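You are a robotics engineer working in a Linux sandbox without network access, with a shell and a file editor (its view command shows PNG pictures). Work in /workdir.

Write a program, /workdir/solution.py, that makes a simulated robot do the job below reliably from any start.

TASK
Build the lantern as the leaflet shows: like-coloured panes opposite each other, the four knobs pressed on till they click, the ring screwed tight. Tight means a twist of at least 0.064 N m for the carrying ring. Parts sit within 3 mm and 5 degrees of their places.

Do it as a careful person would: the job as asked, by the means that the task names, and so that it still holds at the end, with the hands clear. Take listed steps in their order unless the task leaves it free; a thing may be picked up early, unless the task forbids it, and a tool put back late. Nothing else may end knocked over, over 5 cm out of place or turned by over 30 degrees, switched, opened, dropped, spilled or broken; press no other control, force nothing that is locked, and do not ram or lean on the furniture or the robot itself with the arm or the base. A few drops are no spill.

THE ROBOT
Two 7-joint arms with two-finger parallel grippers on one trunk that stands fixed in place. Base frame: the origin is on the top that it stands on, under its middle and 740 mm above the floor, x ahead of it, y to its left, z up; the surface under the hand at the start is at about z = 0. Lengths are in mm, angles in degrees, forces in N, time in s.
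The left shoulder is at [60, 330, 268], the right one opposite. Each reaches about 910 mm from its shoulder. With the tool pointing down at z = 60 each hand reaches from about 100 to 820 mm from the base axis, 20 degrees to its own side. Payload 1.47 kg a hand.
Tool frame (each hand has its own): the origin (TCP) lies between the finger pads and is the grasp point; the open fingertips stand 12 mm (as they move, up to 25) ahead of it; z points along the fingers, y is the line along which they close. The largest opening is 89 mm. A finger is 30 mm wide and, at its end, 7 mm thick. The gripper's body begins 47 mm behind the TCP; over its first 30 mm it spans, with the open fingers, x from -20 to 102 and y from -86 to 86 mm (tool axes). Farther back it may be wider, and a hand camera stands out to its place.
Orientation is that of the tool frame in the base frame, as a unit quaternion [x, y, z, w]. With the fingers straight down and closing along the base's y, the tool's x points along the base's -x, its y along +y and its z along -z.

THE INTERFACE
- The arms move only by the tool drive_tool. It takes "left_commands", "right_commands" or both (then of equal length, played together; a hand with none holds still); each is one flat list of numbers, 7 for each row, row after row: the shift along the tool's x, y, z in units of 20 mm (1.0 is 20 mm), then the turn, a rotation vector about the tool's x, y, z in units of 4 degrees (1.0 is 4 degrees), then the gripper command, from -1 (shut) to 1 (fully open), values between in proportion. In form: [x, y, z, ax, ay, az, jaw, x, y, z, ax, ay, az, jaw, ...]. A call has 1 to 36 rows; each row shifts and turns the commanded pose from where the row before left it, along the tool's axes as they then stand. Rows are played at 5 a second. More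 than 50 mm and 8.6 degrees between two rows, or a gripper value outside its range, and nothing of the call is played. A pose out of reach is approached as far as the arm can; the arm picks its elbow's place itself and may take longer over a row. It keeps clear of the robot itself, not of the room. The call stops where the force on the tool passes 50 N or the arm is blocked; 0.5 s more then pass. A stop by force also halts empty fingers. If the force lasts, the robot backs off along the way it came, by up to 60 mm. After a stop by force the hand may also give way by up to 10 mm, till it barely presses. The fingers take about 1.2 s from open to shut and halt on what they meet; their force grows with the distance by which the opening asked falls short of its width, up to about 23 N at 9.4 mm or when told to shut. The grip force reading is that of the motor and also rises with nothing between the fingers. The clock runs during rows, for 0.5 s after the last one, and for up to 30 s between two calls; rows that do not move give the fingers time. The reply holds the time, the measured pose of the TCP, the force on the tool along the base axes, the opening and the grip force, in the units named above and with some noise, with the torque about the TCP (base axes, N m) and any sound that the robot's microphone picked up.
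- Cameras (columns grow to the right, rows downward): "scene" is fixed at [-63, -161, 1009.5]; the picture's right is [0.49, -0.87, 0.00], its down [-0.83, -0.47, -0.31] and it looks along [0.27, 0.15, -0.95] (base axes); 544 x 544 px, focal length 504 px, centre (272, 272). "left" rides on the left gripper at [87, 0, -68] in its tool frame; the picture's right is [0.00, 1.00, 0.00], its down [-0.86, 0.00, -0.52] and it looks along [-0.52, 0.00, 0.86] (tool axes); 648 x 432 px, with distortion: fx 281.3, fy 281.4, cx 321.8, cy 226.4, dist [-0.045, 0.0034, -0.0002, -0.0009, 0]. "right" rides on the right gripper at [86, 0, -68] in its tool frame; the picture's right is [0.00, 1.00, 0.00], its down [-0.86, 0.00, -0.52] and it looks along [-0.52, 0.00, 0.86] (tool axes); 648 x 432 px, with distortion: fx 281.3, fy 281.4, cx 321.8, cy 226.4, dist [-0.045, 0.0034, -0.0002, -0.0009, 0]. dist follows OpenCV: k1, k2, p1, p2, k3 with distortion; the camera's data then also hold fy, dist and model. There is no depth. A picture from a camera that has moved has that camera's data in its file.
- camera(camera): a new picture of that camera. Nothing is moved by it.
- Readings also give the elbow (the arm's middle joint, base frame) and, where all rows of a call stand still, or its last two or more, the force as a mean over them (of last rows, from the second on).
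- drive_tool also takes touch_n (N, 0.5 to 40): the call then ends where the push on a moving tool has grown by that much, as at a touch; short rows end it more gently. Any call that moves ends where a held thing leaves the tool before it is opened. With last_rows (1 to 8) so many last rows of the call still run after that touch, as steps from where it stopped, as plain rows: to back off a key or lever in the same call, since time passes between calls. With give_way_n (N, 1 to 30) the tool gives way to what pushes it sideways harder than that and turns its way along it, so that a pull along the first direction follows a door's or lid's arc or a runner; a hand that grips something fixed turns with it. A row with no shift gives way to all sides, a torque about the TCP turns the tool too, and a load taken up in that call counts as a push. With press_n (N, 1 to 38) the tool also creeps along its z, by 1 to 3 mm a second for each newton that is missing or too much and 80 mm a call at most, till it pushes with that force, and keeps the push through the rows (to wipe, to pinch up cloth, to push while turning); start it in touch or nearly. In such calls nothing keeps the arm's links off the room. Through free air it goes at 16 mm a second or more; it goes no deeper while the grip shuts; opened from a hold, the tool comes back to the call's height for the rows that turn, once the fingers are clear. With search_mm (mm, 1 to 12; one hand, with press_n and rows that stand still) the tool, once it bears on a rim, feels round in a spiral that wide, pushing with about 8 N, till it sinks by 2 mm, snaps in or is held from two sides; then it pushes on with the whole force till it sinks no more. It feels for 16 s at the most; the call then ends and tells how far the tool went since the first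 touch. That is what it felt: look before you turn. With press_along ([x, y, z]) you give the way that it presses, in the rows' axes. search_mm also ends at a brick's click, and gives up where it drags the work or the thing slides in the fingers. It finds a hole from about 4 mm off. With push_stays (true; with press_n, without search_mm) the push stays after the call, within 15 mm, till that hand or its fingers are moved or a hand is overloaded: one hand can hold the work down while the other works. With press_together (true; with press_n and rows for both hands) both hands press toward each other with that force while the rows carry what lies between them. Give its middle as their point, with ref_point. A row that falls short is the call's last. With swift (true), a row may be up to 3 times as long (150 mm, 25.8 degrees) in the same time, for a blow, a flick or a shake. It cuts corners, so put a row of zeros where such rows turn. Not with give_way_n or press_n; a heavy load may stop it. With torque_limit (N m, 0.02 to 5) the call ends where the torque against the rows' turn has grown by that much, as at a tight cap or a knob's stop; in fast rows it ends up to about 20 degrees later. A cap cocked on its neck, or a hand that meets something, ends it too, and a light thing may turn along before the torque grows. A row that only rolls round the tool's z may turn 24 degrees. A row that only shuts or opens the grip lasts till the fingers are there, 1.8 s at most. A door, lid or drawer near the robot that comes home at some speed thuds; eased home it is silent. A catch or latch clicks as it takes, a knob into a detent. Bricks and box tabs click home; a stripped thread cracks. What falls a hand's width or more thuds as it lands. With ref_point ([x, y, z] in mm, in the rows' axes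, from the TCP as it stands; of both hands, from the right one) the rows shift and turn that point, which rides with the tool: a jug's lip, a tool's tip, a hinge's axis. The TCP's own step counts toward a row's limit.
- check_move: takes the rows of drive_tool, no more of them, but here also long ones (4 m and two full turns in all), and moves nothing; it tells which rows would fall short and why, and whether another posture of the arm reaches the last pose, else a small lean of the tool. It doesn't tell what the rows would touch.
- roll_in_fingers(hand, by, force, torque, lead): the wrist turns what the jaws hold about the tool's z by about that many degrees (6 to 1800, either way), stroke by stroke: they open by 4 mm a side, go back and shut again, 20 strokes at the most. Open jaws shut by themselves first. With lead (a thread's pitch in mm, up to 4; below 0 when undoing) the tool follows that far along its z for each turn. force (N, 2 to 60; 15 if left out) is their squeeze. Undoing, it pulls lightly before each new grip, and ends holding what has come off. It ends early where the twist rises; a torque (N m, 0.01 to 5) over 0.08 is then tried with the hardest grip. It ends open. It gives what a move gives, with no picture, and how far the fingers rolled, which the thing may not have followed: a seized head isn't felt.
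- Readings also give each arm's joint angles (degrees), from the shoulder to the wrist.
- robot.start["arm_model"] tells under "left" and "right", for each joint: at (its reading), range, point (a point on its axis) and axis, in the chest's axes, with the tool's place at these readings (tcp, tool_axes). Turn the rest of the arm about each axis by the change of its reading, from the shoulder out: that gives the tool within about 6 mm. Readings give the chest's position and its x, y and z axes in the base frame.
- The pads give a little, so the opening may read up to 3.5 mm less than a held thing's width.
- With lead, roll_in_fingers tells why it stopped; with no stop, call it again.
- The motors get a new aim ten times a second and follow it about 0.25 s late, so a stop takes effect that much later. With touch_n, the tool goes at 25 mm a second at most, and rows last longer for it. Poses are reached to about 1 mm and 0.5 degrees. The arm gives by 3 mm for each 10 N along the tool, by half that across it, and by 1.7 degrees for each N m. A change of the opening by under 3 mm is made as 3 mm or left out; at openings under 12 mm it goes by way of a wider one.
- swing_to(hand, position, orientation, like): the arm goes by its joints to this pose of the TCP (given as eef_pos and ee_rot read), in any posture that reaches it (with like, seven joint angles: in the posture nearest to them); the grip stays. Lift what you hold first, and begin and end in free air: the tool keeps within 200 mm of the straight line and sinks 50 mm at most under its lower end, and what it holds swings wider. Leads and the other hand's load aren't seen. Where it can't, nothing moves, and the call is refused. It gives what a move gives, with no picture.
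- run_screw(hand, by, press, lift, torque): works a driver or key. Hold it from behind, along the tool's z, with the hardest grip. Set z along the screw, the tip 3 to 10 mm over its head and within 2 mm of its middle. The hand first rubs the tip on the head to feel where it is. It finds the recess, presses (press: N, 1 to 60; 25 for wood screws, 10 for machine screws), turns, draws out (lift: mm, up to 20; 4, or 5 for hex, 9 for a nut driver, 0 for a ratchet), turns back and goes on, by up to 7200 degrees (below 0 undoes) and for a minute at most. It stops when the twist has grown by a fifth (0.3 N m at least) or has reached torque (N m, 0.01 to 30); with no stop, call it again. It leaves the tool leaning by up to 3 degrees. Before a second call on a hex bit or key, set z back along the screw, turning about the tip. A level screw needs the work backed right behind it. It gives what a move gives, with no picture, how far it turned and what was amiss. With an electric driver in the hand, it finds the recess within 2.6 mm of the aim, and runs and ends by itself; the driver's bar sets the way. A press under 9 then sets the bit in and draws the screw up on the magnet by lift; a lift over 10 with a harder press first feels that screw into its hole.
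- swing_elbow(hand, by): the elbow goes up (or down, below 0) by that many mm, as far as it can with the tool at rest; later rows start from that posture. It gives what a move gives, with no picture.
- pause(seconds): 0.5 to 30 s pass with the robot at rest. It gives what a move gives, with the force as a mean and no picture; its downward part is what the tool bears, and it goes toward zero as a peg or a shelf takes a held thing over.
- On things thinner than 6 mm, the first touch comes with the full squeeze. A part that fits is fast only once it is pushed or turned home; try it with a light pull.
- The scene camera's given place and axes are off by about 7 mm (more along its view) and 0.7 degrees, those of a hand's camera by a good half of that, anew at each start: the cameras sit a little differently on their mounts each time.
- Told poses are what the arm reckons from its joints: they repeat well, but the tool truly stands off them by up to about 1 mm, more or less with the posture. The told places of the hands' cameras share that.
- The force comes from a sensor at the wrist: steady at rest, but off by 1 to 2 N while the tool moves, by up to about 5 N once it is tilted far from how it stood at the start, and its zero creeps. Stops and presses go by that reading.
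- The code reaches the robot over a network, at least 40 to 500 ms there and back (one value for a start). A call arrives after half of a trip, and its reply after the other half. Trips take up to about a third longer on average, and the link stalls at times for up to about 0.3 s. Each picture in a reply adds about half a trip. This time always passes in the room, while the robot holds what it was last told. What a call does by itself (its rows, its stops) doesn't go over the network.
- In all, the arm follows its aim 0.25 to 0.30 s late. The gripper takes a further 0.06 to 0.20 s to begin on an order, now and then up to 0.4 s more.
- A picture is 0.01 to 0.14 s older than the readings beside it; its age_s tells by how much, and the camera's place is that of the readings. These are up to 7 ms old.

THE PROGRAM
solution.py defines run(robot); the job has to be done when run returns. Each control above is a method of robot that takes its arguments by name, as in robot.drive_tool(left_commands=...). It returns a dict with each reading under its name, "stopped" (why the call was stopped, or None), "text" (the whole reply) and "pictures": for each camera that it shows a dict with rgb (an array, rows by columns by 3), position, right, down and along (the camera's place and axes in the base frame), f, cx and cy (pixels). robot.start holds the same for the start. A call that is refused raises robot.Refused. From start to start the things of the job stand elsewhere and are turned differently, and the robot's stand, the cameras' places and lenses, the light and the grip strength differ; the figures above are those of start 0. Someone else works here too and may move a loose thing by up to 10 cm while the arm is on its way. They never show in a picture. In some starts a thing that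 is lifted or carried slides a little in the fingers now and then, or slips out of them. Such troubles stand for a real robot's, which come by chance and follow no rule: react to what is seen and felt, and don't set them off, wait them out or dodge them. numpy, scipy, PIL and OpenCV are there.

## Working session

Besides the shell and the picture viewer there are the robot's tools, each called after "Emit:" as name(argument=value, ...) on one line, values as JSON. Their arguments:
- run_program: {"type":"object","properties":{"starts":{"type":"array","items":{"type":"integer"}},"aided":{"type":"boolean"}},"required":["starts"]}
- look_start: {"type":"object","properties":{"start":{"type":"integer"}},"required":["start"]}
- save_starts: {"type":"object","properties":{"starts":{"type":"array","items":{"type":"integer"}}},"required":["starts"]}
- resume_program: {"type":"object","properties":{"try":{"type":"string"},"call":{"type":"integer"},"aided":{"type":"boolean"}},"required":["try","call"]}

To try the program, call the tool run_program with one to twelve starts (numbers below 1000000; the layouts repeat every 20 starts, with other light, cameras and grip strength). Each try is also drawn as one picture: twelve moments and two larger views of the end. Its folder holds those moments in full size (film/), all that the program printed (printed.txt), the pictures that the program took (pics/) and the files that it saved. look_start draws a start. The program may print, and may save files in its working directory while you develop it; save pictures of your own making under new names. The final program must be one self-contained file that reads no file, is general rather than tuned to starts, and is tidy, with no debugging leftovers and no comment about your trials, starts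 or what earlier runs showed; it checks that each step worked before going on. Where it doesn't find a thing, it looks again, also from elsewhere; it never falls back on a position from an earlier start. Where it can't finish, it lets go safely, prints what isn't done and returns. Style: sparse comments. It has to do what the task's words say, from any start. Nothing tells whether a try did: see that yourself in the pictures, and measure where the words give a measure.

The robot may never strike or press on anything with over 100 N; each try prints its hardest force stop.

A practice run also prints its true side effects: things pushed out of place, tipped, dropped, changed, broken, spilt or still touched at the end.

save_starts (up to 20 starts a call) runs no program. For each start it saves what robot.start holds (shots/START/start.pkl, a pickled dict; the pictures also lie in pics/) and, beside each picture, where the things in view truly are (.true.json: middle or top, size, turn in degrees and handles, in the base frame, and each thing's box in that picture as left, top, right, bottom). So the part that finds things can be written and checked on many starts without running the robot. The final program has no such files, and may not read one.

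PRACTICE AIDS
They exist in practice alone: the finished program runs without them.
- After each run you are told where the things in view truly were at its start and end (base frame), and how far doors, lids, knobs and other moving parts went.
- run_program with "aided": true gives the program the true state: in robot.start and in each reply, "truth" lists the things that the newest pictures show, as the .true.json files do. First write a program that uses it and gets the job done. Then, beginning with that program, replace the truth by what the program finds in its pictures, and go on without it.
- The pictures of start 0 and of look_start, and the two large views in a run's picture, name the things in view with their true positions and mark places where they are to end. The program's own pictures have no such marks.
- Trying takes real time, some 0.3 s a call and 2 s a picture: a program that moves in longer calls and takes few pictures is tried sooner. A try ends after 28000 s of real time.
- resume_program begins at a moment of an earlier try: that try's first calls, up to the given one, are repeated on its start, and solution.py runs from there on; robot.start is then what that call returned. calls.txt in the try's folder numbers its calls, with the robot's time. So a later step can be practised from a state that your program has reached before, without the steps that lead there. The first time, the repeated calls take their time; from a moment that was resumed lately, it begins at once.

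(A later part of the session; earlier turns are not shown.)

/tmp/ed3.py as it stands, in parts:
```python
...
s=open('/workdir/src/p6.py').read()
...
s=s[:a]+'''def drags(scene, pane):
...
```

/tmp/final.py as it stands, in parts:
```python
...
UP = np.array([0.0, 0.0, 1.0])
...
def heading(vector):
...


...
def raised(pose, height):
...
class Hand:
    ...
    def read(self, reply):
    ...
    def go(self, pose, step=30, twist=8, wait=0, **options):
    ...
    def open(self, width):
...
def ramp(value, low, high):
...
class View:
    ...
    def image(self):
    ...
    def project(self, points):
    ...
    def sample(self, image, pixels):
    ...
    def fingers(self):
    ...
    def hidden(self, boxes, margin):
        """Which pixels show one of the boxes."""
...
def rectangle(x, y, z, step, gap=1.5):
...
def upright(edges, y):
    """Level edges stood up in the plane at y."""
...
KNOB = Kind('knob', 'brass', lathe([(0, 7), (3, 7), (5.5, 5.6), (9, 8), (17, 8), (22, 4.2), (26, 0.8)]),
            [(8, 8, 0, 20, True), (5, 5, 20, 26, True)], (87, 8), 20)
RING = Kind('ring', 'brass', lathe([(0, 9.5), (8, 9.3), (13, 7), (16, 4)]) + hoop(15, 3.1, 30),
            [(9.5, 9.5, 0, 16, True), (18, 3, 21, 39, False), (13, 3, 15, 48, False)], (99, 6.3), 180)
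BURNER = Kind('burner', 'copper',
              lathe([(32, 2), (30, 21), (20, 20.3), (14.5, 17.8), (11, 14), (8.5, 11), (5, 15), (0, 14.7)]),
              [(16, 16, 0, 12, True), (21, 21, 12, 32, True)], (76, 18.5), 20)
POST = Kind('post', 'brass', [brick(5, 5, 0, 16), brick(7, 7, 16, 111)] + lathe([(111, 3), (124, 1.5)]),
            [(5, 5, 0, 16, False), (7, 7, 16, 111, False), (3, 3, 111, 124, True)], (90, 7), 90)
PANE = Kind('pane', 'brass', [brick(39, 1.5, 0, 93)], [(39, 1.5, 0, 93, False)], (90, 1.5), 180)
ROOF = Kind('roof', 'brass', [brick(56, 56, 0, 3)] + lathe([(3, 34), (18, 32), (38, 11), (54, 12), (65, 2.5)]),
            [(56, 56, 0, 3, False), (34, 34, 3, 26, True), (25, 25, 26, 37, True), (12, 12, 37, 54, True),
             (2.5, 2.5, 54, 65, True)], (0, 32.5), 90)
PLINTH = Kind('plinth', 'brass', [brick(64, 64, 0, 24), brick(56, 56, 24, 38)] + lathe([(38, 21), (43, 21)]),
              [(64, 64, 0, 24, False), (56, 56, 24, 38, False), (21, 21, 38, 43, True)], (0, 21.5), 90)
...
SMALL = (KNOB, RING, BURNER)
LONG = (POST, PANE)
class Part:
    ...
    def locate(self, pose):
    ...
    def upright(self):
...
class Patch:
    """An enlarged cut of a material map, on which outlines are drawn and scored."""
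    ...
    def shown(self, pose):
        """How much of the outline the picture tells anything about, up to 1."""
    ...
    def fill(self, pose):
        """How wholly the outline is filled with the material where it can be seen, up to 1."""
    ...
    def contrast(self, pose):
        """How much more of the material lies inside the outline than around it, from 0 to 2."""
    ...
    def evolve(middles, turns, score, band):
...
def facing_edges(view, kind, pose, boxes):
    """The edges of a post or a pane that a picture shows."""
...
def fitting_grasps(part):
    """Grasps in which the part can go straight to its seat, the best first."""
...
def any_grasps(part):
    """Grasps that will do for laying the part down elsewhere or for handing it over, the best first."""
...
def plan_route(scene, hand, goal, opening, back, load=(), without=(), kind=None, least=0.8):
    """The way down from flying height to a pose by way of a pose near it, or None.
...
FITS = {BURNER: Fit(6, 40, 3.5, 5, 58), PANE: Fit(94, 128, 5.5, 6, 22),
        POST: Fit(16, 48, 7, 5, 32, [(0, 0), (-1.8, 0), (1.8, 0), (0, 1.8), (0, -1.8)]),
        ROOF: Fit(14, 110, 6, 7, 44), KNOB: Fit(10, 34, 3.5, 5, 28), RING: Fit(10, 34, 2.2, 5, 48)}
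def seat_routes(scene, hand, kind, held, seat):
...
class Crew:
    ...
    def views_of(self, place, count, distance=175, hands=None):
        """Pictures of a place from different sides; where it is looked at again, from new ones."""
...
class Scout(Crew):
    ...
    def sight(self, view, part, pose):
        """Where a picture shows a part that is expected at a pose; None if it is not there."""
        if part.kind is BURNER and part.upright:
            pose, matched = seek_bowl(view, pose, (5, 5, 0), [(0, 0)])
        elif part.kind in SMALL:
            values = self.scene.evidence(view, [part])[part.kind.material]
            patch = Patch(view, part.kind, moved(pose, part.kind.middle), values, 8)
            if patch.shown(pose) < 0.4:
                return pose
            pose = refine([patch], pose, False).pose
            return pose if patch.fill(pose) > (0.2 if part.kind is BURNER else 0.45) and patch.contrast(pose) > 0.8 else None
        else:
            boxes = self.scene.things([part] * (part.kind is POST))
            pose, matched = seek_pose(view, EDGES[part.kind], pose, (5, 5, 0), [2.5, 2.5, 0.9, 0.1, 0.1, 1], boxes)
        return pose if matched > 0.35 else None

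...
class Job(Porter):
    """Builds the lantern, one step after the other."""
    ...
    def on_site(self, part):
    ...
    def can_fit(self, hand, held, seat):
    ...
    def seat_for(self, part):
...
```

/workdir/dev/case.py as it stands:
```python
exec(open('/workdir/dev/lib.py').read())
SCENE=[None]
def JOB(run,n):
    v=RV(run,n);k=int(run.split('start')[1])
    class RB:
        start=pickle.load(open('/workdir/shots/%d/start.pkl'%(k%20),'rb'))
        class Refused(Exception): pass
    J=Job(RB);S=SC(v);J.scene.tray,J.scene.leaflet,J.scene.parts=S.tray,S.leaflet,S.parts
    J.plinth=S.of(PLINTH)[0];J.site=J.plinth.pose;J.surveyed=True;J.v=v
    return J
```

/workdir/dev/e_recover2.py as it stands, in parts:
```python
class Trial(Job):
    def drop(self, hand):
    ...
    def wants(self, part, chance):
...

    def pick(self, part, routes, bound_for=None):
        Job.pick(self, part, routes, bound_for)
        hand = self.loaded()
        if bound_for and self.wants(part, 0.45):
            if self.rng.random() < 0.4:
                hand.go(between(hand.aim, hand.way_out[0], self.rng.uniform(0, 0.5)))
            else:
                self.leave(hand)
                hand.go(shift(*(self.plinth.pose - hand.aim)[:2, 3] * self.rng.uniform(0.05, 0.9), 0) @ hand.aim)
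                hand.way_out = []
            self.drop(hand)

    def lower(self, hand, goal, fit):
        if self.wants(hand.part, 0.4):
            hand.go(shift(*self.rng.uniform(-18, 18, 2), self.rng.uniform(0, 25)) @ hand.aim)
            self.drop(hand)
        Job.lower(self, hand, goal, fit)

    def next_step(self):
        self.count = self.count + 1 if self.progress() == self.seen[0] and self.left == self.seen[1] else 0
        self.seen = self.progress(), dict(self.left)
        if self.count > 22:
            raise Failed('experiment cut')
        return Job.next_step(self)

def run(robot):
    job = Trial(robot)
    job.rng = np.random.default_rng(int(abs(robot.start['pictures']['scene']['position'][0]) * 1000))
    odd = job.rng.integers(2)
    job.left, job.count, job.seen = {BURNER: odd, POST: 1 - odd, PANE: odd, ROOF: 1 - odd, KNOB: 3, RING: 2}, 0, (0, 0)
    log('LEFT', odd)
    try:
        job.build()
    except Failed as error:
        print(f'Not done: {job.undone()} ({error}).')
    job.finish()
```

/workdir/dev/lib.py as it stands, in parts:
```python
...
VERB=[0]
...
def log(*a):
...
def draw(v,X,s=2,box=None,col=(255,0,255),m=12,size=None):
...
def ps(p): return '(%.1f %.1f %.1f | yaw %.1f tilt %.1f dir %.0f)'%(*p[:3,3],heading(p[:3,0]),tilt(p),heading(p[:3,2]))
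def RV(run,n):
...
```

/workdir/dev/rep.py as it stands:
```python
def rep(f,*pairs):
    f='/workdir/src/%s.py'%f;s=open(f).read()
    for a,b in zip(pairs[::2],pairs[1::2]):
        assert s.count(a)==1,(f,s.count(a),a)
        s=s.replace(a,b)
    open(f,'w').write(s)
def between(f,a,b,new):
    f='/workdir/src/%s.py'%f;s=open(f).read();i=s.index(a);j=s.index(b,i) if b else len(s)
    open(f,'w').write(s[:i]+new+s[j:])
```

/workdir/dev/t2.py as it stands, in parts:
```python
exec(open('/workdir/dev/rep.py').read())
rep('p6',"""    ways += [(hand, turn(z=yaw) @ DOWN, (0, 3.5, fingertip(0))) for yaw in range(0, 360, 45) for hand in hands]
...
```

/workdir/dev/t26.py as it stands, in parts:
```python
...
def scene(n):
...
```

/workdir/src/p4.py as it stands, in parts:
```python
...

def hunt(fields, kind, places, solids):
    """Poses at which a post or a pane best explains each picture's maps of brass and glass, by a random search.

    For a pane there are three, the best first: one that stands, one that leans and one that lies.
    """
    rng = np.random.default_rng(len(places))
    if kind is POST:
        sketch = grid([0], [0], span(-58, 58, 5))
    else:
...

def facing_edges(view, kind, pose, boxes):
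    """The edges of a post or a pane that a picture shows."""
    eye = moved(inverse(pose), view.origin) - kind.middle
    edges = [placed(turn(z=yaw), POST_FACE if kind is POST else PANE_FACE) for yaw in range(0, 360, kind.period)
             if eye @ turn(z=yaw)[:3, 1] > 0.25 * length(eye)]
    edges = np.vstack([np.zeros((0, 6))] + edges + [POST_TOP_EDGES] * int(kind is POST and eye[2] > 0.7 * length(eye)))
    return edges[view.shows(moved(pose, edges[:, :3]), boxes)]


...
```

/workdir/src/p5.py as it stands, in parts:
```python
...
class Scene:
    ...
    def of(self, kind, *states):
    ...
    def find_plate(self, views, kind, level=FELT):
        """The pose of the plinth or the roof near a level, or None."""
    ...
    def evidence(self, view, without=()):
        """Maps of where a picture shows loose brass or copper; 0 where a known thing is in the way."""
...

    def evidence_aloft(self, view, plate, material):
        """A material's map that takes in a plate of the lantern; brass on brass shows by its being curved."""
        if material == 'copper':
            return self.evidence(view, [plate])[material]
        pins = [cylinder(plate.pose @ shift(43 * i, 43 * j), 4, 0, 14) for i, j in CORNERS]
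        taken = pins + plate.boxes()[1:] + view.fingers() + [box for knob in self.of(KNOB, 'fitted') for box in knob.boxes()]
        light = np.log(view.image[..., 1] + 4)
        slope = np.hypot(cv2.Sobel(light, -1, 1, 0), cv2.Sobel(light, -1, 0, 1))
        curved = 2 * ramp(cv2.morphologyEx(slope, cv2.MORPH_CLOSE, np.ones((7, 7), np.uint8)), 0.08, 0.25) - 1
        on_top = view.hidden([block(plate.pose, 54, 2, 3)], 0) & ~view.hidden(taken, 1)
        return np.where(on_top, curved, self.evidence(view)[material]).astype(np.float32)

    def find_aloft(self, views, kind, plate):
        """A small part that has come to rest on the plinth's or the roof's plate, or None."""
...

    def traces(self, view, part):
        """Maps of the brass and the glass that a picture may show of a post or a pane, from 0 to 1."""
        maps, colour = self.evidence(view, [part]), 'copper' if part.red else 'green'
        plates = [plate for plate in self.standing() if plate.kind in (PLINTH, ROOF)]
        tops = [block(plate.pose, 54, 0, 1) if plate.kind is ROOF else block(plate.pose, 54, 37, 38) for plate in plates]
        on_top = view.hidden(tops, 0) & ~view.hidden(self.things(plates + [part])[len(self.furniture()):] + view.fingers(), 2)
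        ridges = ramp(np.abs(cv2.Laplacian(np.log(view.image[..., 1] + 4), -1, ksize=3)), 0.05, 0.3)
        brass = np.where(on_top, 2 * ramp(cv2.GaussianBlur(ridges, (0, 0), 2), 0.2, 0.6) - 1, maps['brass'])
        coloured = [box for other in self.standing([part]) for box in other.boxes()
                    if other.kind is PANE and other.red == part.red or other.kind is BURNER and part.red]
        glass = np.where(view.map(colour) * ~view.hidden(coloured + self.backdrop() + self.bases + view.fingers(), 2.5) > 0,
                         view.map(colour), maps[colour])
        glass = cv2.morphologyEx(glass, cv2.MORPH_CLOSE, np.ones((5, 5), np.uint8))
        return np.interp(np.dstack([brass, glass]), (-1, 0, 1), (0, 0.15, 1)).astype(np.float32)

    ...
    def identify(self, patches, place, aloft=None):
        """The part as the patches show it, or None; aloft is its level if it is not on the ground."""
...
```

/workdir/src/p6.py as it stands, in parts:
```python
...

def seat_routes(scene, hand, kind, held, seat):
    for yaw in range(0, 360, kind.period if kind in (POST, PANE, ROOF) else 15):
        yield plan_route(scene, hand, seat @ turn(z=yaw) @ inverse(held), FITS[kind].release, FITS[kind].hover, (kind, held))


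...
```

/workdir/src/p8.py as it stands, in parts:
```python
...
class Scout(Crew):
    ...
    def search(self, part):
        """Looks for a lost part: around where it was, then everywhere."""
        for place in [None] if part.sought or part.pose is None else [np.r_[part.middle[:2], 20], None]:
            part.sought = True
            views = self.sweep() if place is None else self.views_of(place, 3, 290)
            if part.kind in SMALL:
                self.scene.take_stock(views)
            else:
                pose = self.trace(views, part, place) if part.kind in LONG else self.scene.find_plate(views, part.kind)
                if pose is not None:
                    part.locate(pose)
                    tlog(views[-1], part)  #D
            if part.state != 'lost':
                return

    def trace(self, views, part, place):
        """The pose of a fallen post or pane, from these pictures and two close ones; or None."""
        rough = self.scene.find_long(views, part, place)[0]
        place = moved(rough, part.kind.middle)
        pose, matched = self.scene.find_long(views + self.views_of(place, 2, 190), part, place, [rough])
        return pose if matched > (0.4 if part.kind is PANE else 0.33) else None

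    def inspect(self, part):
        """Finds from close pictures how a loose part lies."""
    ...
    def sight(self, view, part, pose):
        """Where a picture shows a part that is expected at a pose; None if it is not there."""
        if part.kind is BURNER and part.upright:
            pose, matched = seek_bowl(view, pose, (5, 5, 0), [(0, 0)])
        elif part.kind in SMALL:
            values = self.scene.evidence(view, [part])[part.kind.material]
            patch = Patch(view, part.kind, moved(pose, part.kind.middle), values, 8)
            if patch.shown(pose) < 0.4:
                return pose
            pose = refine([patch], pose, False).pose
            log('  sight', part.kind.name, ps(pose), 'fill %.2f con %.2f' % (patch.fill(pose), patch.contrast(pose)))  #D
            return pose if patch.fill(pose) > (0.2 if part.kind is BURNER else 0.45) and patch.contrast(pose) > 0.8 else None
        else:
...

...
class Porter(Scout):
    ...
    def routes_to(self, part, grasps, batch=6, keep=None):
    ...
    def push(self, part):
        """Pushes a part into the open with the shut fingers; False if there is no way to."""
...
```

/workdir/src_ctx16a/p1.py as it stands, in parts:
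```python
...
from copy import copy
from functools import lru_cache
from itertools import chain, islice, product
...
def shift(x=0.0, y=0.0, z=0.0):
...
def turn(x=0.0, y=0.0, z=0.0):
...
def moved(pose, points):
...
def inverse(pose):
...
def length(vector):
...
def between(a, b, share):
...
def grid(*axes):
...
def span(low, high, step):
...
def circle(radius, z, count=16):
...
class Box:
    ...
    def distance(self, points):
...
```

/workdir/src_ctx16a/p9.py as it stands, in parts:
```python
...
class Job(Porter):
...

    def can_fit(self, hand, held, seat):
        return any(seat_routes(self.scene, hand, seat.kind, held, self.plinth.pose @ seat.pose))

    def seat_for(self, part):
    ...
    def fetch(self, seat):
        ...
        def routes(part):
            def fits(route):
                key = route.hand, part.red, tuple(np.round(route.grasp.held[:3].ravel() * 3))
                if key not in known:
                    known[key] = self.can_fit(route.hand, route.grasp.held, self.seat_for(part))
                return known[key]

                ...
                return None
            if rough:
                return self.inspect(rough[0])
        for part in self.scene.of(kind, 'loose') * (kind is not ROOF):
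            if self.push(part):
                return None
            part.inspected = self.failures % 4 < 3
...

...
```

View /workdir/pics/m.png

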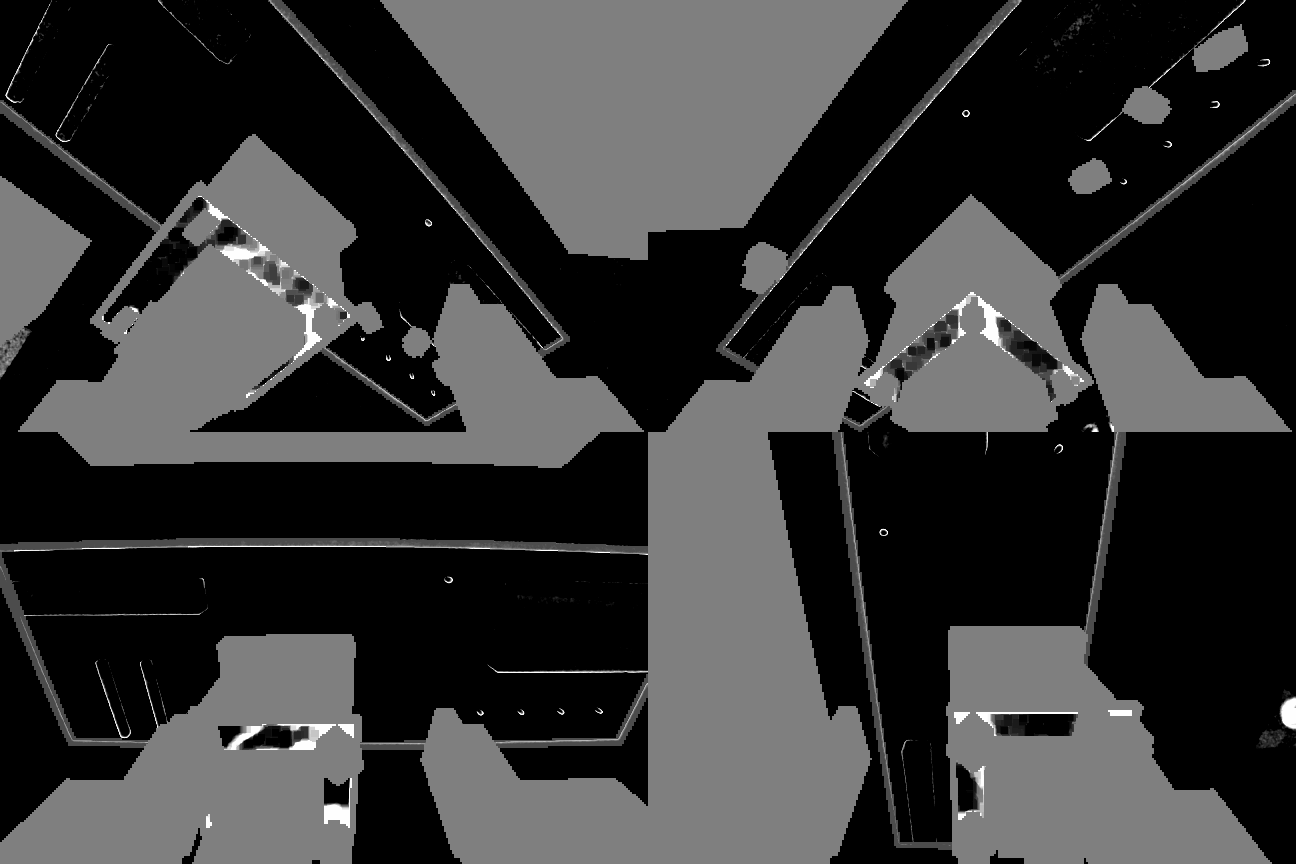

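```bash
cd /workdir && cat > /tmp/a.py <<'EOF'
exec(open('/workdir/dev/rep.py').read())
between('p4','def hunt(','def facing_edges(','''def evolve(scores, middles, turns, rng, mobility=1):
    """A random search from these places and turns; gives the best score and its pose. scores is told the step size."""
    best = np.argsort(-scores(middles, turns, 9))
    for size, count in zip(np.geomspace(9, 1.2, 18), np.geomspace(200, 12, 18).astype(int)):
        tries = 3000 // count
        parents, sizes = np.repeat(best[:count], tries), np.tile(np.linspace(0, 1.3 * size, tries), count)
        steps = rng.normal(size=(len(parents), 6)) * sizes[:, None] * mobility
        middles = middles[parents] + np.einsum('nij,nj->ni', turns[parents], steps[:, :3])
        turns = turns[parents] @ Rotation.from_rotvec(steps[:, 3:], degrees=True).as_matrix()
        score = scores(middles, turns, size).reshape(count, tries)
        best = (np.arange(count) * tries + score.argmax(1))[np.argsort(-score.max(1))]
    pose = shift(*middles[best[0]])
    pose[:3, :3] = turns[best[0]]
    return score.max(), pose


def hunt(fields, kind, places, solids):
    """Poses at which a post or a pane best explains each picture's maps of brass and glass.

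    For a pane there are three, the best first: one that stands, one that leans and one that lies.
    """
    rng = np.random.default_rng(len(places))
    if kind is POST:
        sketch, bands, mobility = grid([0], [0], span(-58, 58, 5)), [(0, 2)], (0.6, 0.6, 2, 1, 1, 0)
    else:
        frame = upright(rectangle((-35, 35), (-43.5, 43.5), 0, 12), 0)[:, :3]
        sketch = np.vstack([frame, grid(span(-26, 26, 13), [0], span(-35, 35, 12))])
        bands, mobility = [(0, 0.2), (0.2, 0.7), (0.7, 2)], 1
    layers = ((kind is PANE) & (np.abs(sketch) < (30, 1, 40)).all(1)).astype(int)

    def values(points, blur):
        return [view.sample(cv2.GaussianBlur(field, (0, 0), blur), view.project(points)) for view, field in fields.items()]

    def scores(band, middles, turns, size):
        points, total = sketch @ turns.transpose(0, 2, 1) + middles[:, None], 0
        for view, seen in zip(fields, values(points, max(3 if kind is POST else 1.5, 0.45 * size))):
            rays = np.einsum('ni,nij->nj', middles - view.origin, turns)
            area = (length(rays[:, :2]) if kind is POST else np.abs(rays[:, 1])) / length(rays)
            total = total + (0.3 + 0.7 * area) * seen[:, np.arange(len(layers)), layers].mean(1)
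        inside = np.min([box.distance(points[:, ::7]).min(1) for box in solids], 0)
        total -= 0.1 * (kind.half[1] - 2 - np.minimum(points[..., 2].min(1), inside + 3)).clip(0)
        return total - 99 * (np.digitize(np.abs(turns[:, 2, 1]), band) != 1)

    density = np.sum(values(places[:len(places) // 100 * 100].reshape(-1, 100, 3), 3), 0)[..., layers[-1]]
    density = density.ravel().astype(float) ** 6 + 1e-9
    middles = places[rng.choice(len(density), 20000, p=density / density.sum())]
    turns = Rotation.random(len(middles), rng).as_matrix()
    found = [evolve(partial(scores, band), middles, turns, rng, mobility) for band in bands]
    return [pose @ shift(*-kind.middle) for _, pose in sorted(found, key=lambda find: -find[0])]


def skin(kind):
    """Points on a knob or the ring, from its middle, and the outward normals there."""
    if kind is KNOB:
        rounds = [(np.eye(4), *row) for row in ((1.5, 7, 0), (10, 8, 0), (15, 8, 0), (19.5, 6.1, 0.75), (24, 2.5, 0.85))]
    else:
        rounds = [(np.eye(4), *row) for row in ((2, 9.5, 0), (7, 9.3, 0), (11, 8, 0.45))]
        rounds += [(shift(z=30) @ turn(y=angle) @ shift(15), 0, 3.1, 0) for angle in (0, 30, *range(150, 360, 30))]
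    points = np.vstack([moved(pose, circle(radius, z, 16)) for pose, z, radius, _ in rounds])
    normals = np.vstack([circle(1, rise, 16) @ pose[:3, :3].T for pose, _, _, rise in rounds])
    return points - kind.middle, normals / length(normals)[:, None]


def seek_on_roof(views, kind, roof, knobs):
    """Where a knob or the ring rests on the roof, and how well its contour agrees with the pictures' edges there."""
    rng, (points, normals), fields = np.random.default_rng(len(views)), skin(kind), {}
    for view in views:
        light = np.log(view.image[..., 1] + 4)
        slope = cv2.Sobel(light, -1, 1, 0) + 1j * cv2.Sobel(light, -1, 0, 1)
        lines = ramp(np.abs(slope), 0.05, 0.4) * np.exp(2j * np.angle(slope)) * ~view.hidden(view.fingers(), 1)
        fields[view] = np.dstack([lines.real, lines.imag]).astype(np.float32)
    side = span(-100, 100, 1)
    places = grid(side, side, [0])
    radii = length(places)
    heights = np.select([radii < 12, radii < 34], [54, 5 + np.sqrt((34 ** 2 - radii ** 2).clip(0))], 3)
    for knob in knobs:
        heights[length((moved(roof, places) - knob.middle)[:, :2]) < 6.5] = 28
    heights = heights.reshape(len(side), -1) + roof[2, 3]

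    def scores(middles, turns, size):
        offsets, outward = points @ turns.transpose(0, 2, 1), normals @ turns.transpose(0, 2, 1)
        cells = np.round(moved(inverse(roof), middles[:, None] + offsets) + 100).astype(int).clip(0, 200)
        middles[:, 2] = (heights[cells[..., 0], cells[..., 1]] - offsets[..., 2]).max(1)
        total = -9.0 * (np.abs(moved(inverse(roof), middles)[:, :2]).max(1) > 56)
        for view, field in fields.items():
            rays = middles - view.origin
            grazing = (1 - 4 * np.abs(np.einsum('npi,ni->np', outward, rays / length(rays)[:, None]))).clip(0)
            across = outward @ view.axes[:, :2] - (outward @ view.axes[:, 2:]) * (rays @ view.axes[:, :2] / (rays @ view.axes[:, 2:]))[:, None]
            angles = 2 * np.arctan2(across[..., 1], across[..., 0])
            seen = view.sample(cv2.GaussianBlur(field, (0, 0), 0.4 * size), view.project(middles[:, None] + offsets))
            total += (grazing * (seen[..., 0] * np.cos(angles) + seen[..., 1] * np.sin(angles))).sum(1) / (grazing.sum(1) + 3)
        return total / len(fields)

    middles = moved(roof, rng.uniform(-56, 56, (20000, 3)))
    score, pose = evolve(scores, middles, Rotation.random(len(middles), rng).as_matrix(), rng, (0.4, 0.4, 0.4, 2, 2, 2))
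    return pose @ shift(*-kind.middle), score


''')
between('p5','    def evidence_aloft(','    def traces(','''    def find_aloft(self, views, kind):
        """The pose of a part that has come to rest on top of what is built so far, or None."""
        plate = (self.of(ROOF, 'fitted') + self.of(PLINTH))[0]
        if kind is ROOF:
            return self.find_plate(views, ROOF, plate.pose[2, 3] + 140)
        if plate.kind is ROOF:
            pose, score = seek_on_roof(views, kind, plate.pose, self.of(KNOB, 'fitted'))
            log('  on the roof', ps(pose), moved(pose, kind.middle), score)  #D
            return pose if score > 0.25 else None
        places = moved(plate.pose, grid(span(-56, 56, 2), span(-56, 56, 2), [38 + kind.half[2]]))
        maps = {view: self.evidence(view, [plate])['copper'] for view in views}
        strength = sum(view.sample(cv2.GaussianBlur(values, (0, 0), 9), view.project(places)) for view, values in maps.items())
        place = places[np.argmax(strength)]
        found = self.identify([Patch(view, kind, place, maps[view], 33) for view in views], place, plate.pose[2, 3] + 38)
        return found and found.pose

''')
EOF
python3 /tmp/a.py; grep -n "^from\|^import" src/p1.py; sed -i 's/^from functools import lru_cache$/from functools import lru_cache, partial/' src/p1.py; cat > dev/v1.py <<'EOF'
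exec(open('/workdir/dev/case.py').read())
VERB[0]=1
ims=[]
for run,ns,kind in (('031_start186',(81,82,83),KNOB),('031_start186',(81,82,83,87),KNOB),('031_start193',(117,118),RING),('031_start189',(45,46,47),BURNER)):
    J=JOB(run,ns[0]);S=J.scene;V=[RV(run,n) for n in ns];t0=time.time()
    p=S.find_aloft(V,kind);print(run,p is not None and (moved(p,kind.middle),ps(p)),[(t['centre'],t.get('tilt')) for t in V[-1].truth if kind.name in t['name'] and t['centre'][2]>40],time.time()-t0)
    if kind is not BURNER:
        p,_=seek_on_roof(V,kind,S.of(ROOF)[0].pose,S.of(KNOB,'fitted'))
        for v in V[:2]: ims.append(cv2.resize(draw(v,moved(p,kind.points),box='auto',m=50,size=400),(400,400)))
cv2.imwrite('/workdir/pics/m.png',np.vstack([np.hstack(ims[i::2]) for i in (0,1)]))
EOF
python3 dev/v1.py
```

```text
6:from collections import namedtuple
7:from contextlib import suppress
8:from copy import copy
9:from functools import lru_cache
10:from itertools import chain, islice, product
12:import cv2
13:import numpy as np
14:from scipy.ndimage import minimum_filter1d
15:from scipy.optimize import minimize
16:from scipy.spatial.transform import Rotation
  on the roof (323.6 89.5 147.2 | yaw 170.1 tilt 5.8 dir 122) [322.86  90.64 160.14] 0.584015266322608
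031_start186 (array([322.86,  90.64, 160.14]), '(323.6 89.5 147.2 | yaw 170.1 tilt 5.8 dir 122)') [([323.0, 91.0, 161.0], 0)] 6.218477725982666
  on the roof (324.0 90.0 147.1 | yaw 92.6 tilt 5.0 dir 139) [323.13  90.8  160.07] 0.5580309382405934
031_start186 (array([323.13,  90.8 , 160.07]), '(324.0 90.0 147.1 | yaw 92.6 tilt 5.0 dir 139)') [([323.0, 91.0, 161.0], 0)] 5.777499437332153
  on the roof (327.3 36.4 153.9 | yaw -129.8 tilt 45.0 dir 128) [316.85  49.77 170.89] 0.5956709545199226
031_start193 (array([316.85,  49.77, 170.89]), '(327.3 36.4 153.9 | yaw -129.8 tilt 45.0 dir 128)') [([316.0, 51.0, 170.0], 49)] 9.440096616744995
  ident burner [288.22  21.09  66.  ] 99.0 tilt 0.0 dir 0) lean False 1252/1276 fill 0.97 con 1.56
031_start189 (array([288.22,  21.09,  66.  ]), '(288.2 21.1 50.0 | yaw 99.0 tilt 0.0 dir 0)') [([288.0, 21.0, 66.0], 0)] 1.9518861770629883
```

View /workdir/pics/m.png

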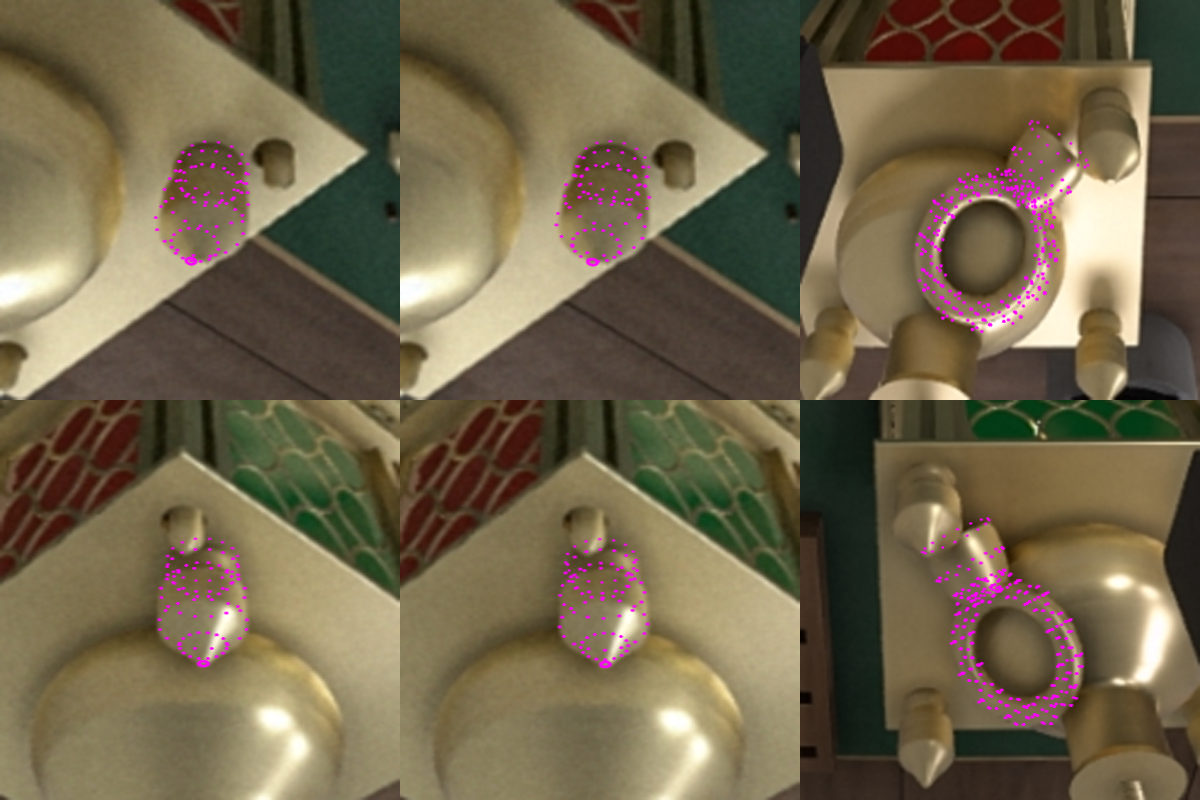

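```bash
cd /workdir && cat > /tmp/a.py <<'EOF'
exec(open('/workdir/dev/rep.py').read())
rep('p4','''            rays = middles - view.origin
            grazing = (1 - 4 * np.abs(np.einsum('npi,ni->np', outward, rays / length(rays)[:, None]))).clip(0)
            across = outward @ view.axes[:, :2] - (outward @ view.axes[:, 2:]) * (rays @ view.axes[:, :2] / (rays @ view.axes[:, 2:]))[:, None]
''','''            rays, facing = ((middles - view.origin) @ view.axes)[:, None], outward @ view.axes
            grazing = (1 - 4 * np.abs((facing * rays).sum(2)) / length(rays)).clip(0)
            across = facing - rays * facing[..., 2:] / rays[..., 2:]
''')
rep('p8','''"""Looks for a lost part: around where it was, then everywhere."""''','''"""Looks for a lost part: around where it was, then everywhere, then on the lantern."""''',
'''            if part.state != 'lost':
                return

''','''            if part.state != 'lost':
                return
        if part.kind in (BURNER, ROOF) or part.kind in SMALL and self.scene.of(ROOF, 'fitted'):
            top = moved(self.plinth.pose, UP * (60 if part.kind is BURNER else 160))
            pose = self.scene.find_aloft(self.views_of(top, 3), part.kind)
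            if pose is not None:
                part.locate(pose)
                part.leaning = True

''','''            if patch.shown(pose) < 0.4:''','''            if patch.shown(pose) < 0.4 or pose[2, 3] > 100:''')
rep('p6','''def seat_routes(scene, hand, kind, held, seat):
    for yaw in range(0, 360, kind.period if kind in (POST, PANE, ROOF) else 15):
        yield plan_route(scene, hand, seat @ turn(z=yaw) @ inverse(held), FITS[kind].release, FITS[kind].hover, (kind, held))
''','''def seat_routes(scene, hand, kind, held, seat, without=()):
    for yaw in range(0, 360, kind.period if kind in (POST, PANE, ROOF) else 15):
        goal = seat @ turn(z=yaw) @ inverse(held)
        yield plan_route(scene, hand, goal, FITS[kind].release, FITS[kind].hover, (kind, held), without)
''')
rep('p9','''    def can_fit(self, hand, held, seat):
        return any(seat_routes(self.scene, hand, seat.kind, held, self.plinth.pose @ seat.pose))
''','''    def can_fit(self, hand, held, seat, without=()):
        return any(seat_routes(self.scene, hand, seat.kind, held, self.plinth.pose @ seat.pose, without))
''','''route.grasp.held, self.seat_for(part))
                return known''','''route.grasp.held, self.seat_for(part), [part])
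                return known''',
'''                key = route.hand, part.red, tuple(''','''                key = route.hand, part.red, part.state == 'loose' and self.on_site(part), tuple(''',
'''            if rough:
                return self.inspect(rough[0])
''','''            if rough:
                return self.inspect(rough[0])
            if state == 'loose' and kind in LONG and any(self.push(part) for part in parts if self.on_site(part)):
                return None
''')
rep('p9','''                key = route.hand, part.red, part.state == 'loose' and self.on_site(part), tuple(''','''                key = route.hand, part.red, self.on_site(part), tuple(''')
EOF
python3 /tmp/a.py; grep -E "^DROP|pic.*view" runs/031_start196/log.txt | grep -A3 "DROP knob" | tr '\n' ';' | cut -c1-600; echo; cat > dev/v2.py <<'EOF'
exec(open('/workdir/dev/case.py').read())
for run,ns,kind in (('031_start186',(81,82,83),KNOB),('031_start193',(117,118),RING),('031_start189',(45,46,47),BURNER),('031_start182',(66,67,68),ROOF),('031_start180',(73,74,75),ROOF)):
    J=JOB(run,ns[0]);S=J.scene;V=[RV(run,n) for n in ns];t0=time.time()
    if kind is ROOF: S.of(ROOF)[0].state='lost'
    part=S.of(kind,'lost')[0];part.locate(S.find_aloft(V,kind));part.leaning=True
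    seat=[s for s in J.seats if s.kind is kind][0]
    R=list(islice(J.routes_to(part,fitting_grasps(part),2),2))
    print(run,ps(part.pose),'fit',[(r.hand.name,ps(r.goal),J.can_fit(r.hand,r.grasp.held,seat,[part])) for r in R],'%.0fs'%(time.time()-t0))
    if kind is not ROOF:
        R=list(islice(J.routes_to(part,any_grasps(part),1),1));print('   any',[(r.hand.name,ps(r.goal),r.grasp.width,r.cost) for r in R],'%.0fs'%(time.time()-t0))
EOF
timeout 400 python3 dev/v2.py
```

```text
DROP knob (350.9 -6.2 195.8 | yaw -148.6 tilt 0.1 dir 157);  pic 084_view;  pic 085_view;  pic 086_view;--;DROP knob (360.2 92.1 187.2 | yaw 16.9 tilt 0.1 dir 52);  pic 102_view;  pic 103_view;  pic 104_view;--;DROP knob (269.7 101.2 259.0 | yaw 136.1 tilt 89.4 dir 46);  pic 120_view;  pic 121_view;  pic 130_view;

031_start186 (323.6 89.5 147.2 | yaw 170.1 tilt 5.8 dir 122) fit [] 6s
   any [('left', '(328.5 86.5 179.3 | yaw -35.8 tilt 180.0 dir 144)', np.float64(16.26213000889529), np.float64(6.326711091873694))] 6s
031_start193 (327.3 36.4 153.9 | yaw -129.8 tilt 45.0 dir 128) fit [] 10s
   any [('left', '(332.0 35.1 182.1 | yaw -51.9 tilt 160.3 dir -98)', np.float64(25.55143501373197), np.float64(13.661754157795478))] 11s
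031_start189 (288.2 21.1 50.0 | yaw 99.0 tilt 0.0 dir 0) fit [('right', '(288.2 21.1 89.7 | yaw 99.0 tilt 180.0 dir -171)', True), ('left', '(288.2 21.1 89.7 | yaw 99.0 tilt 180.0 dir -171)', True)] 3s
   any [('left', '(288.2 21.1 89.7 | yaw 99.0 tilt 180.0 dir -171)', 42, np.float64(2.9535730731832195))] 3s
031_start182 (259.4 127.3 152.4 | yaw 0.7 tilt 9.8 dir -89) fit [('right', '(259.6 115.9 218.4 | yaw 0.7 tilt 170.2 dir 91)', True), ('left', '(259.6 115.9 218.4 | yaw 0.7 tilt 170.2 dir 91)', True)] 2s
031_start180 (293.4 60.6 158.9 | yaw 0.3 tilt 0.2 dir -80) fit [('right', '(293.4 60.3 225.9 | yaw 0.3 tilt 179.8 dir 100)', True), ('left', '(293.4 60.3 225.9 | yaw 0.3 tilt 179.8 dir 100)', True)] 2s
```

```bash
cd /workdir && cat > dev/v3.py <<'EOF'
exec(open('/workdir/dev/case.py').read())
for run,ns in (('031_start196',(84,85,86)),('031_start196',(102,103,104)),('031_start196',(120,121))):
    J=JOB(run,ns[0]);S=J.scene;V=[RV(run,n) for n in ns]
    for kind in (KNOB,RING):
        p,s=seek_on_roof(V,kind,S.of(ROOF)[0].pose,S.of(KNOB,'fitted'));print(ns,kind.name,'%.2f'%s,moved(inverse(S.of(ROOF)[0].pose)@p,kind.middle),len(S.of(KNOB,'fitted')))
EOF
python3 dev/v3.py & 
awk '/^DROP knob \(269/{f=1} f' runs/031_start196/log.txt | grep -vE "^ +[0-9]+\.[0-9] [lr] | route|pic " | grep -E "STEP|FAILED|loose knob|push|sight" | head -60 | cut -c1-130; wait
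```

```text
FAILED the knob slipped 
STEP search knob @1444
STEP fetch knob @1523
  loose knob LEAN at [352.4 -40.5  26.2] tilt 144 dir 117 TRUE d [-0.6 -0.5  2.2] tilt 150 yaw 14.0
STEP fetch knob @1534
FAILED no knob can be taken 
STEP fetch knob @1596
FAILED no knob can be taken 
STEP fetch knob @1628
  sight knob (358.4 -41.5 36.6 | yaw -146.3 tilt 143.6 dir 124) fill 0.89 con 0.65
FAILED the knob is no longer where it was 
STEP search knob @1628
  loose knob at [354.5 -39.9  20. ] tilt 87 dir 140 TRUE d [ 1.5  0.1 -4. ] tilt 150 yaw 14.0
STEP fetch knob @1691
  loose knob LEAN at [352.4 -40.5  25.8] tilt 145 dir 118 TRUE d [-0.6 -0.5  1.8] tilt 150 yaw 14.0
STEP fetch knob @1718
  sight knob (358.7 -40.2 36.4 | yaw -145.4 tilt 144.6 dir 125) fill 0.89 con 0.60
FAILED the knob is no longer where it was 
STEP search knob @1734
  loose knob at [351.8 -40.2  22.5] tilt 134 dir 107 TRUE d [-1.2 -0.2 -1.5] tilt 150 yaw 14.0
STEP fetch knob @1751
  loose knob LEAN at [352.9 -41.   26.3] tilt 147 dir 113 TRUE d [-0.1 -1.   2.3] tilt 150 yaw 14.0
STEP fetch knob @1766
  sight knob (358.1 -41.2 37.1 | yaw -148.1 tilt 146.6 dir 122) fill 0.87 con 0.64
FAILED the knob is no longer where it was 
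STEP search knob @1779
  loose knob LEAN at [352.8 -40.1  25.3] tilt 147 dir 113 TRUE d [-0.2 -0.1  1.3] tilt 150 yaw 14.0
STEP fetch knob @1797
  loose knob LEAN at [352.7 -40.6  25.1] tilt 144 dir 112 TRUE d [-0.3 -0.6  1.1] tilt 150 yaw 14.0
  sight knob (358.2 -40.4 35.6 | yaw -152.3 tilt 143.9 dir 118) fill 0.86 con 0.59
FAILED the knob is no longer where it was 
STEP search knob @1831
  loose knob LEAN at [353.  -40.5  25.5] tilt 146 dir 113 TRUE d [ 0.  -0.5  1.5] tilt 150 yaw 14.0
STEP fetch knob @1848
  loose knob LEAN at [352.7 -40.5  25.5] tilt 145 dir 117 TRUE d [-0.3 -0.5  1.5] tilt 150 yaw 14.0
  sight knob (355.6 -47.1 36.2 | yaw -156.4 tilt 145.4 dir 114) fill 0.99 con 1.79
  loose knob LEAN at [352.6 -40.4  25.5] tilt 145 dir 114 TRUE d [-0.4 -0.4  1.5] tilt 150 yaw 14.0
STEP put_down right @1875
STEP fetch knob @1875
  loose knob at [228.1 193.8  20. ] tilt 87 dir -150 TRUE d [ 0.1 -1.2  0. ] tilt 92 yaw -70.0
  sight knob (237.3 200.4 19.3 | yaw -57.8 tilt 87.0 dir -148) fill 0.72 con 1.60
  loose knob at [226.3 193.5  20. ] tilt 87 dir -148 TRUE d [-1.7 -1.5  0. ] tilt 92 yaw -70.0
STEP put_down right @1875
STEP fetch knob @1875
  loose knob at [207.5 199.4  20. ] tilt 87 dir -0 TRUE d [ 0.5 -0.6  0. ] tilt 92 yaw 77.0
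STEP fetch knob @1875
  sight knob (194.1 200.3 19.3 | yaw 88.5 tilt 87.0 dir -1) fill 1.00 con 1.62
  loose knob at [207.1 199.9  20. ] tilt 87 dir -1 TRUE d [ 0.1 -0.1  0. ] tilt 92 yaw 77.0
STEP mount knob @1875
STEP click knob @1875
STEP fetch knob @1875
FAILED no knob can be taken 
STEP fetch knob @2081
FAILED no knob can be taken 
STEP fetch knob @2110
FAILED no knob can be taken 
STEP fetch knob @2170
FAILED no knob can be taken 
STEP fetch knob @2195
FAILED no knob can be taken 
(84, 85, 86) knob 0.37 [-18.04 -33.67  22.27] 0
(84, 85, 86) ring 0.35 [55.43  7.22 20.03] 0
(102, 103, 104) knob 0.29 [-37.63 -12.11  21.26] 1
(102, 103, 104) ring 0.23 [47.58 -5.81 22.92] 1
(120, 121) knob 0.46 [-39.59  50.51  11.2 ] 2
(120, 121) ring 0.35 [-49.61  31.76  17.2 ] 2
```

```bash
cd /workdir && cat > /tmp/a.py <<'EOF'
exec(open('/workdir/dev/rep.py').read())
rep('p5','score > 0.25','score > 0.46')
rep('p8','self.views_of(top, 3)','self.views_of(top, 4)',
'''            return pose if patch.fill(pose) > (0.2 if part.kind is BURNER else 0.45) and patch.contrast(pose) > 0.8 else None
''','''            filled = patch.fill(pose) > (0.2 if part.kind is BURNER else 0.45)
            return pose if filled and patch.contrast(pose) > min(0.8, 1.1 * patch.shown(pose)) else None
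''')
s=open('/workdir/dev/e_recover2.py').read()
a=s.index('    def pick(');b=s.index('    def next_step')
s=s[:a]+'''    def lower(self, hand, goal, fit):
        kind = hand.part.kind
        if self.wants(hand.part, 1.1):
            way = turn(z=self.rng.uniform(0, 360))[:3, 0]
            if kind is KNOB:
                inward = moved(self.plinth.pose, np.zeros(3)) - (hand.aim @ hand.held)[:3, 3]
                way = turn(z=heading(inward) + self.rng.choice([-25, 25]))[:3, 0]
            far, down = {BURNER: (36, 30), ROOF: (10, 72), KNOB: (16, 6), RING: (24, 0)}[kind]
            hand.go(shift(*way * far) @ hand.aim, touch_n=4)
            hand.go(raised(hand.aim, -down), touch_n=4, step=5)
            self.drop(hand)
        Job.lower(self, hand, goal, fit)

'''+s[b:]
s=s.replace('{BURNER: odd, POST: 1 - odd, PANE: odd, ROOF: 1 - odd, KNOB: 3, RING: 2}','{BURNER: 1, ROOF: 1, KNOB: 2, RING: 1}')
open('/workdir/dev/e_recover3.py','w').write(s)
EOF
python3 /tmp/a.py; bash dev/mk.sh dev/e_recover3.py;  python3 dev/final.py /tmp/final.py; (OMP_NUM_THREADS=1 timeout 100 python3 dev/u9.py 0 & OMP_NUM_THREADS=1 timeout 100 python3 dev/u9.py 1; wait)
```

```text
2755 lines; >120: 63 >130: 2 >140: 0 comments 30
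181 55 pane err 1 m 0.78 [317.0, 28.0, 26.0] 73 16s
181 50 pane err 3 m 0.62 [374.0, -62.0, 62.0] 5 18s
183 52 pane err 1 m 0.83 [219.0, 67.0, 14.0] 90 20s
181 65 pane err 4 m 0.55 [284.0, 185.0, 96.0] 3 20s
183 60 pane err 1 m 0.73 [333.0, 15.0, 85.0] 45 13s
183 72 pane err 2 m 0.56 [388.0, 45.0, 97.0] 2 21s
183 119 pane err 0 m 0.80 [448.0, 38.0, 15.0] 103 18s
183 124 pane err 0 m 0.85 [448.0, 38.0, 15.0] 103 14s
183 129 pane err 0 m 0.81 [448.0, 38.0, 15.0] 103 18s
185 56 pane err 1 m 0.60 [321.0, -86.0, 54.0] 26 18s
185 122 pane err 2 m 0.73 [321.0, -87.0, 54.0] 26 12s
```

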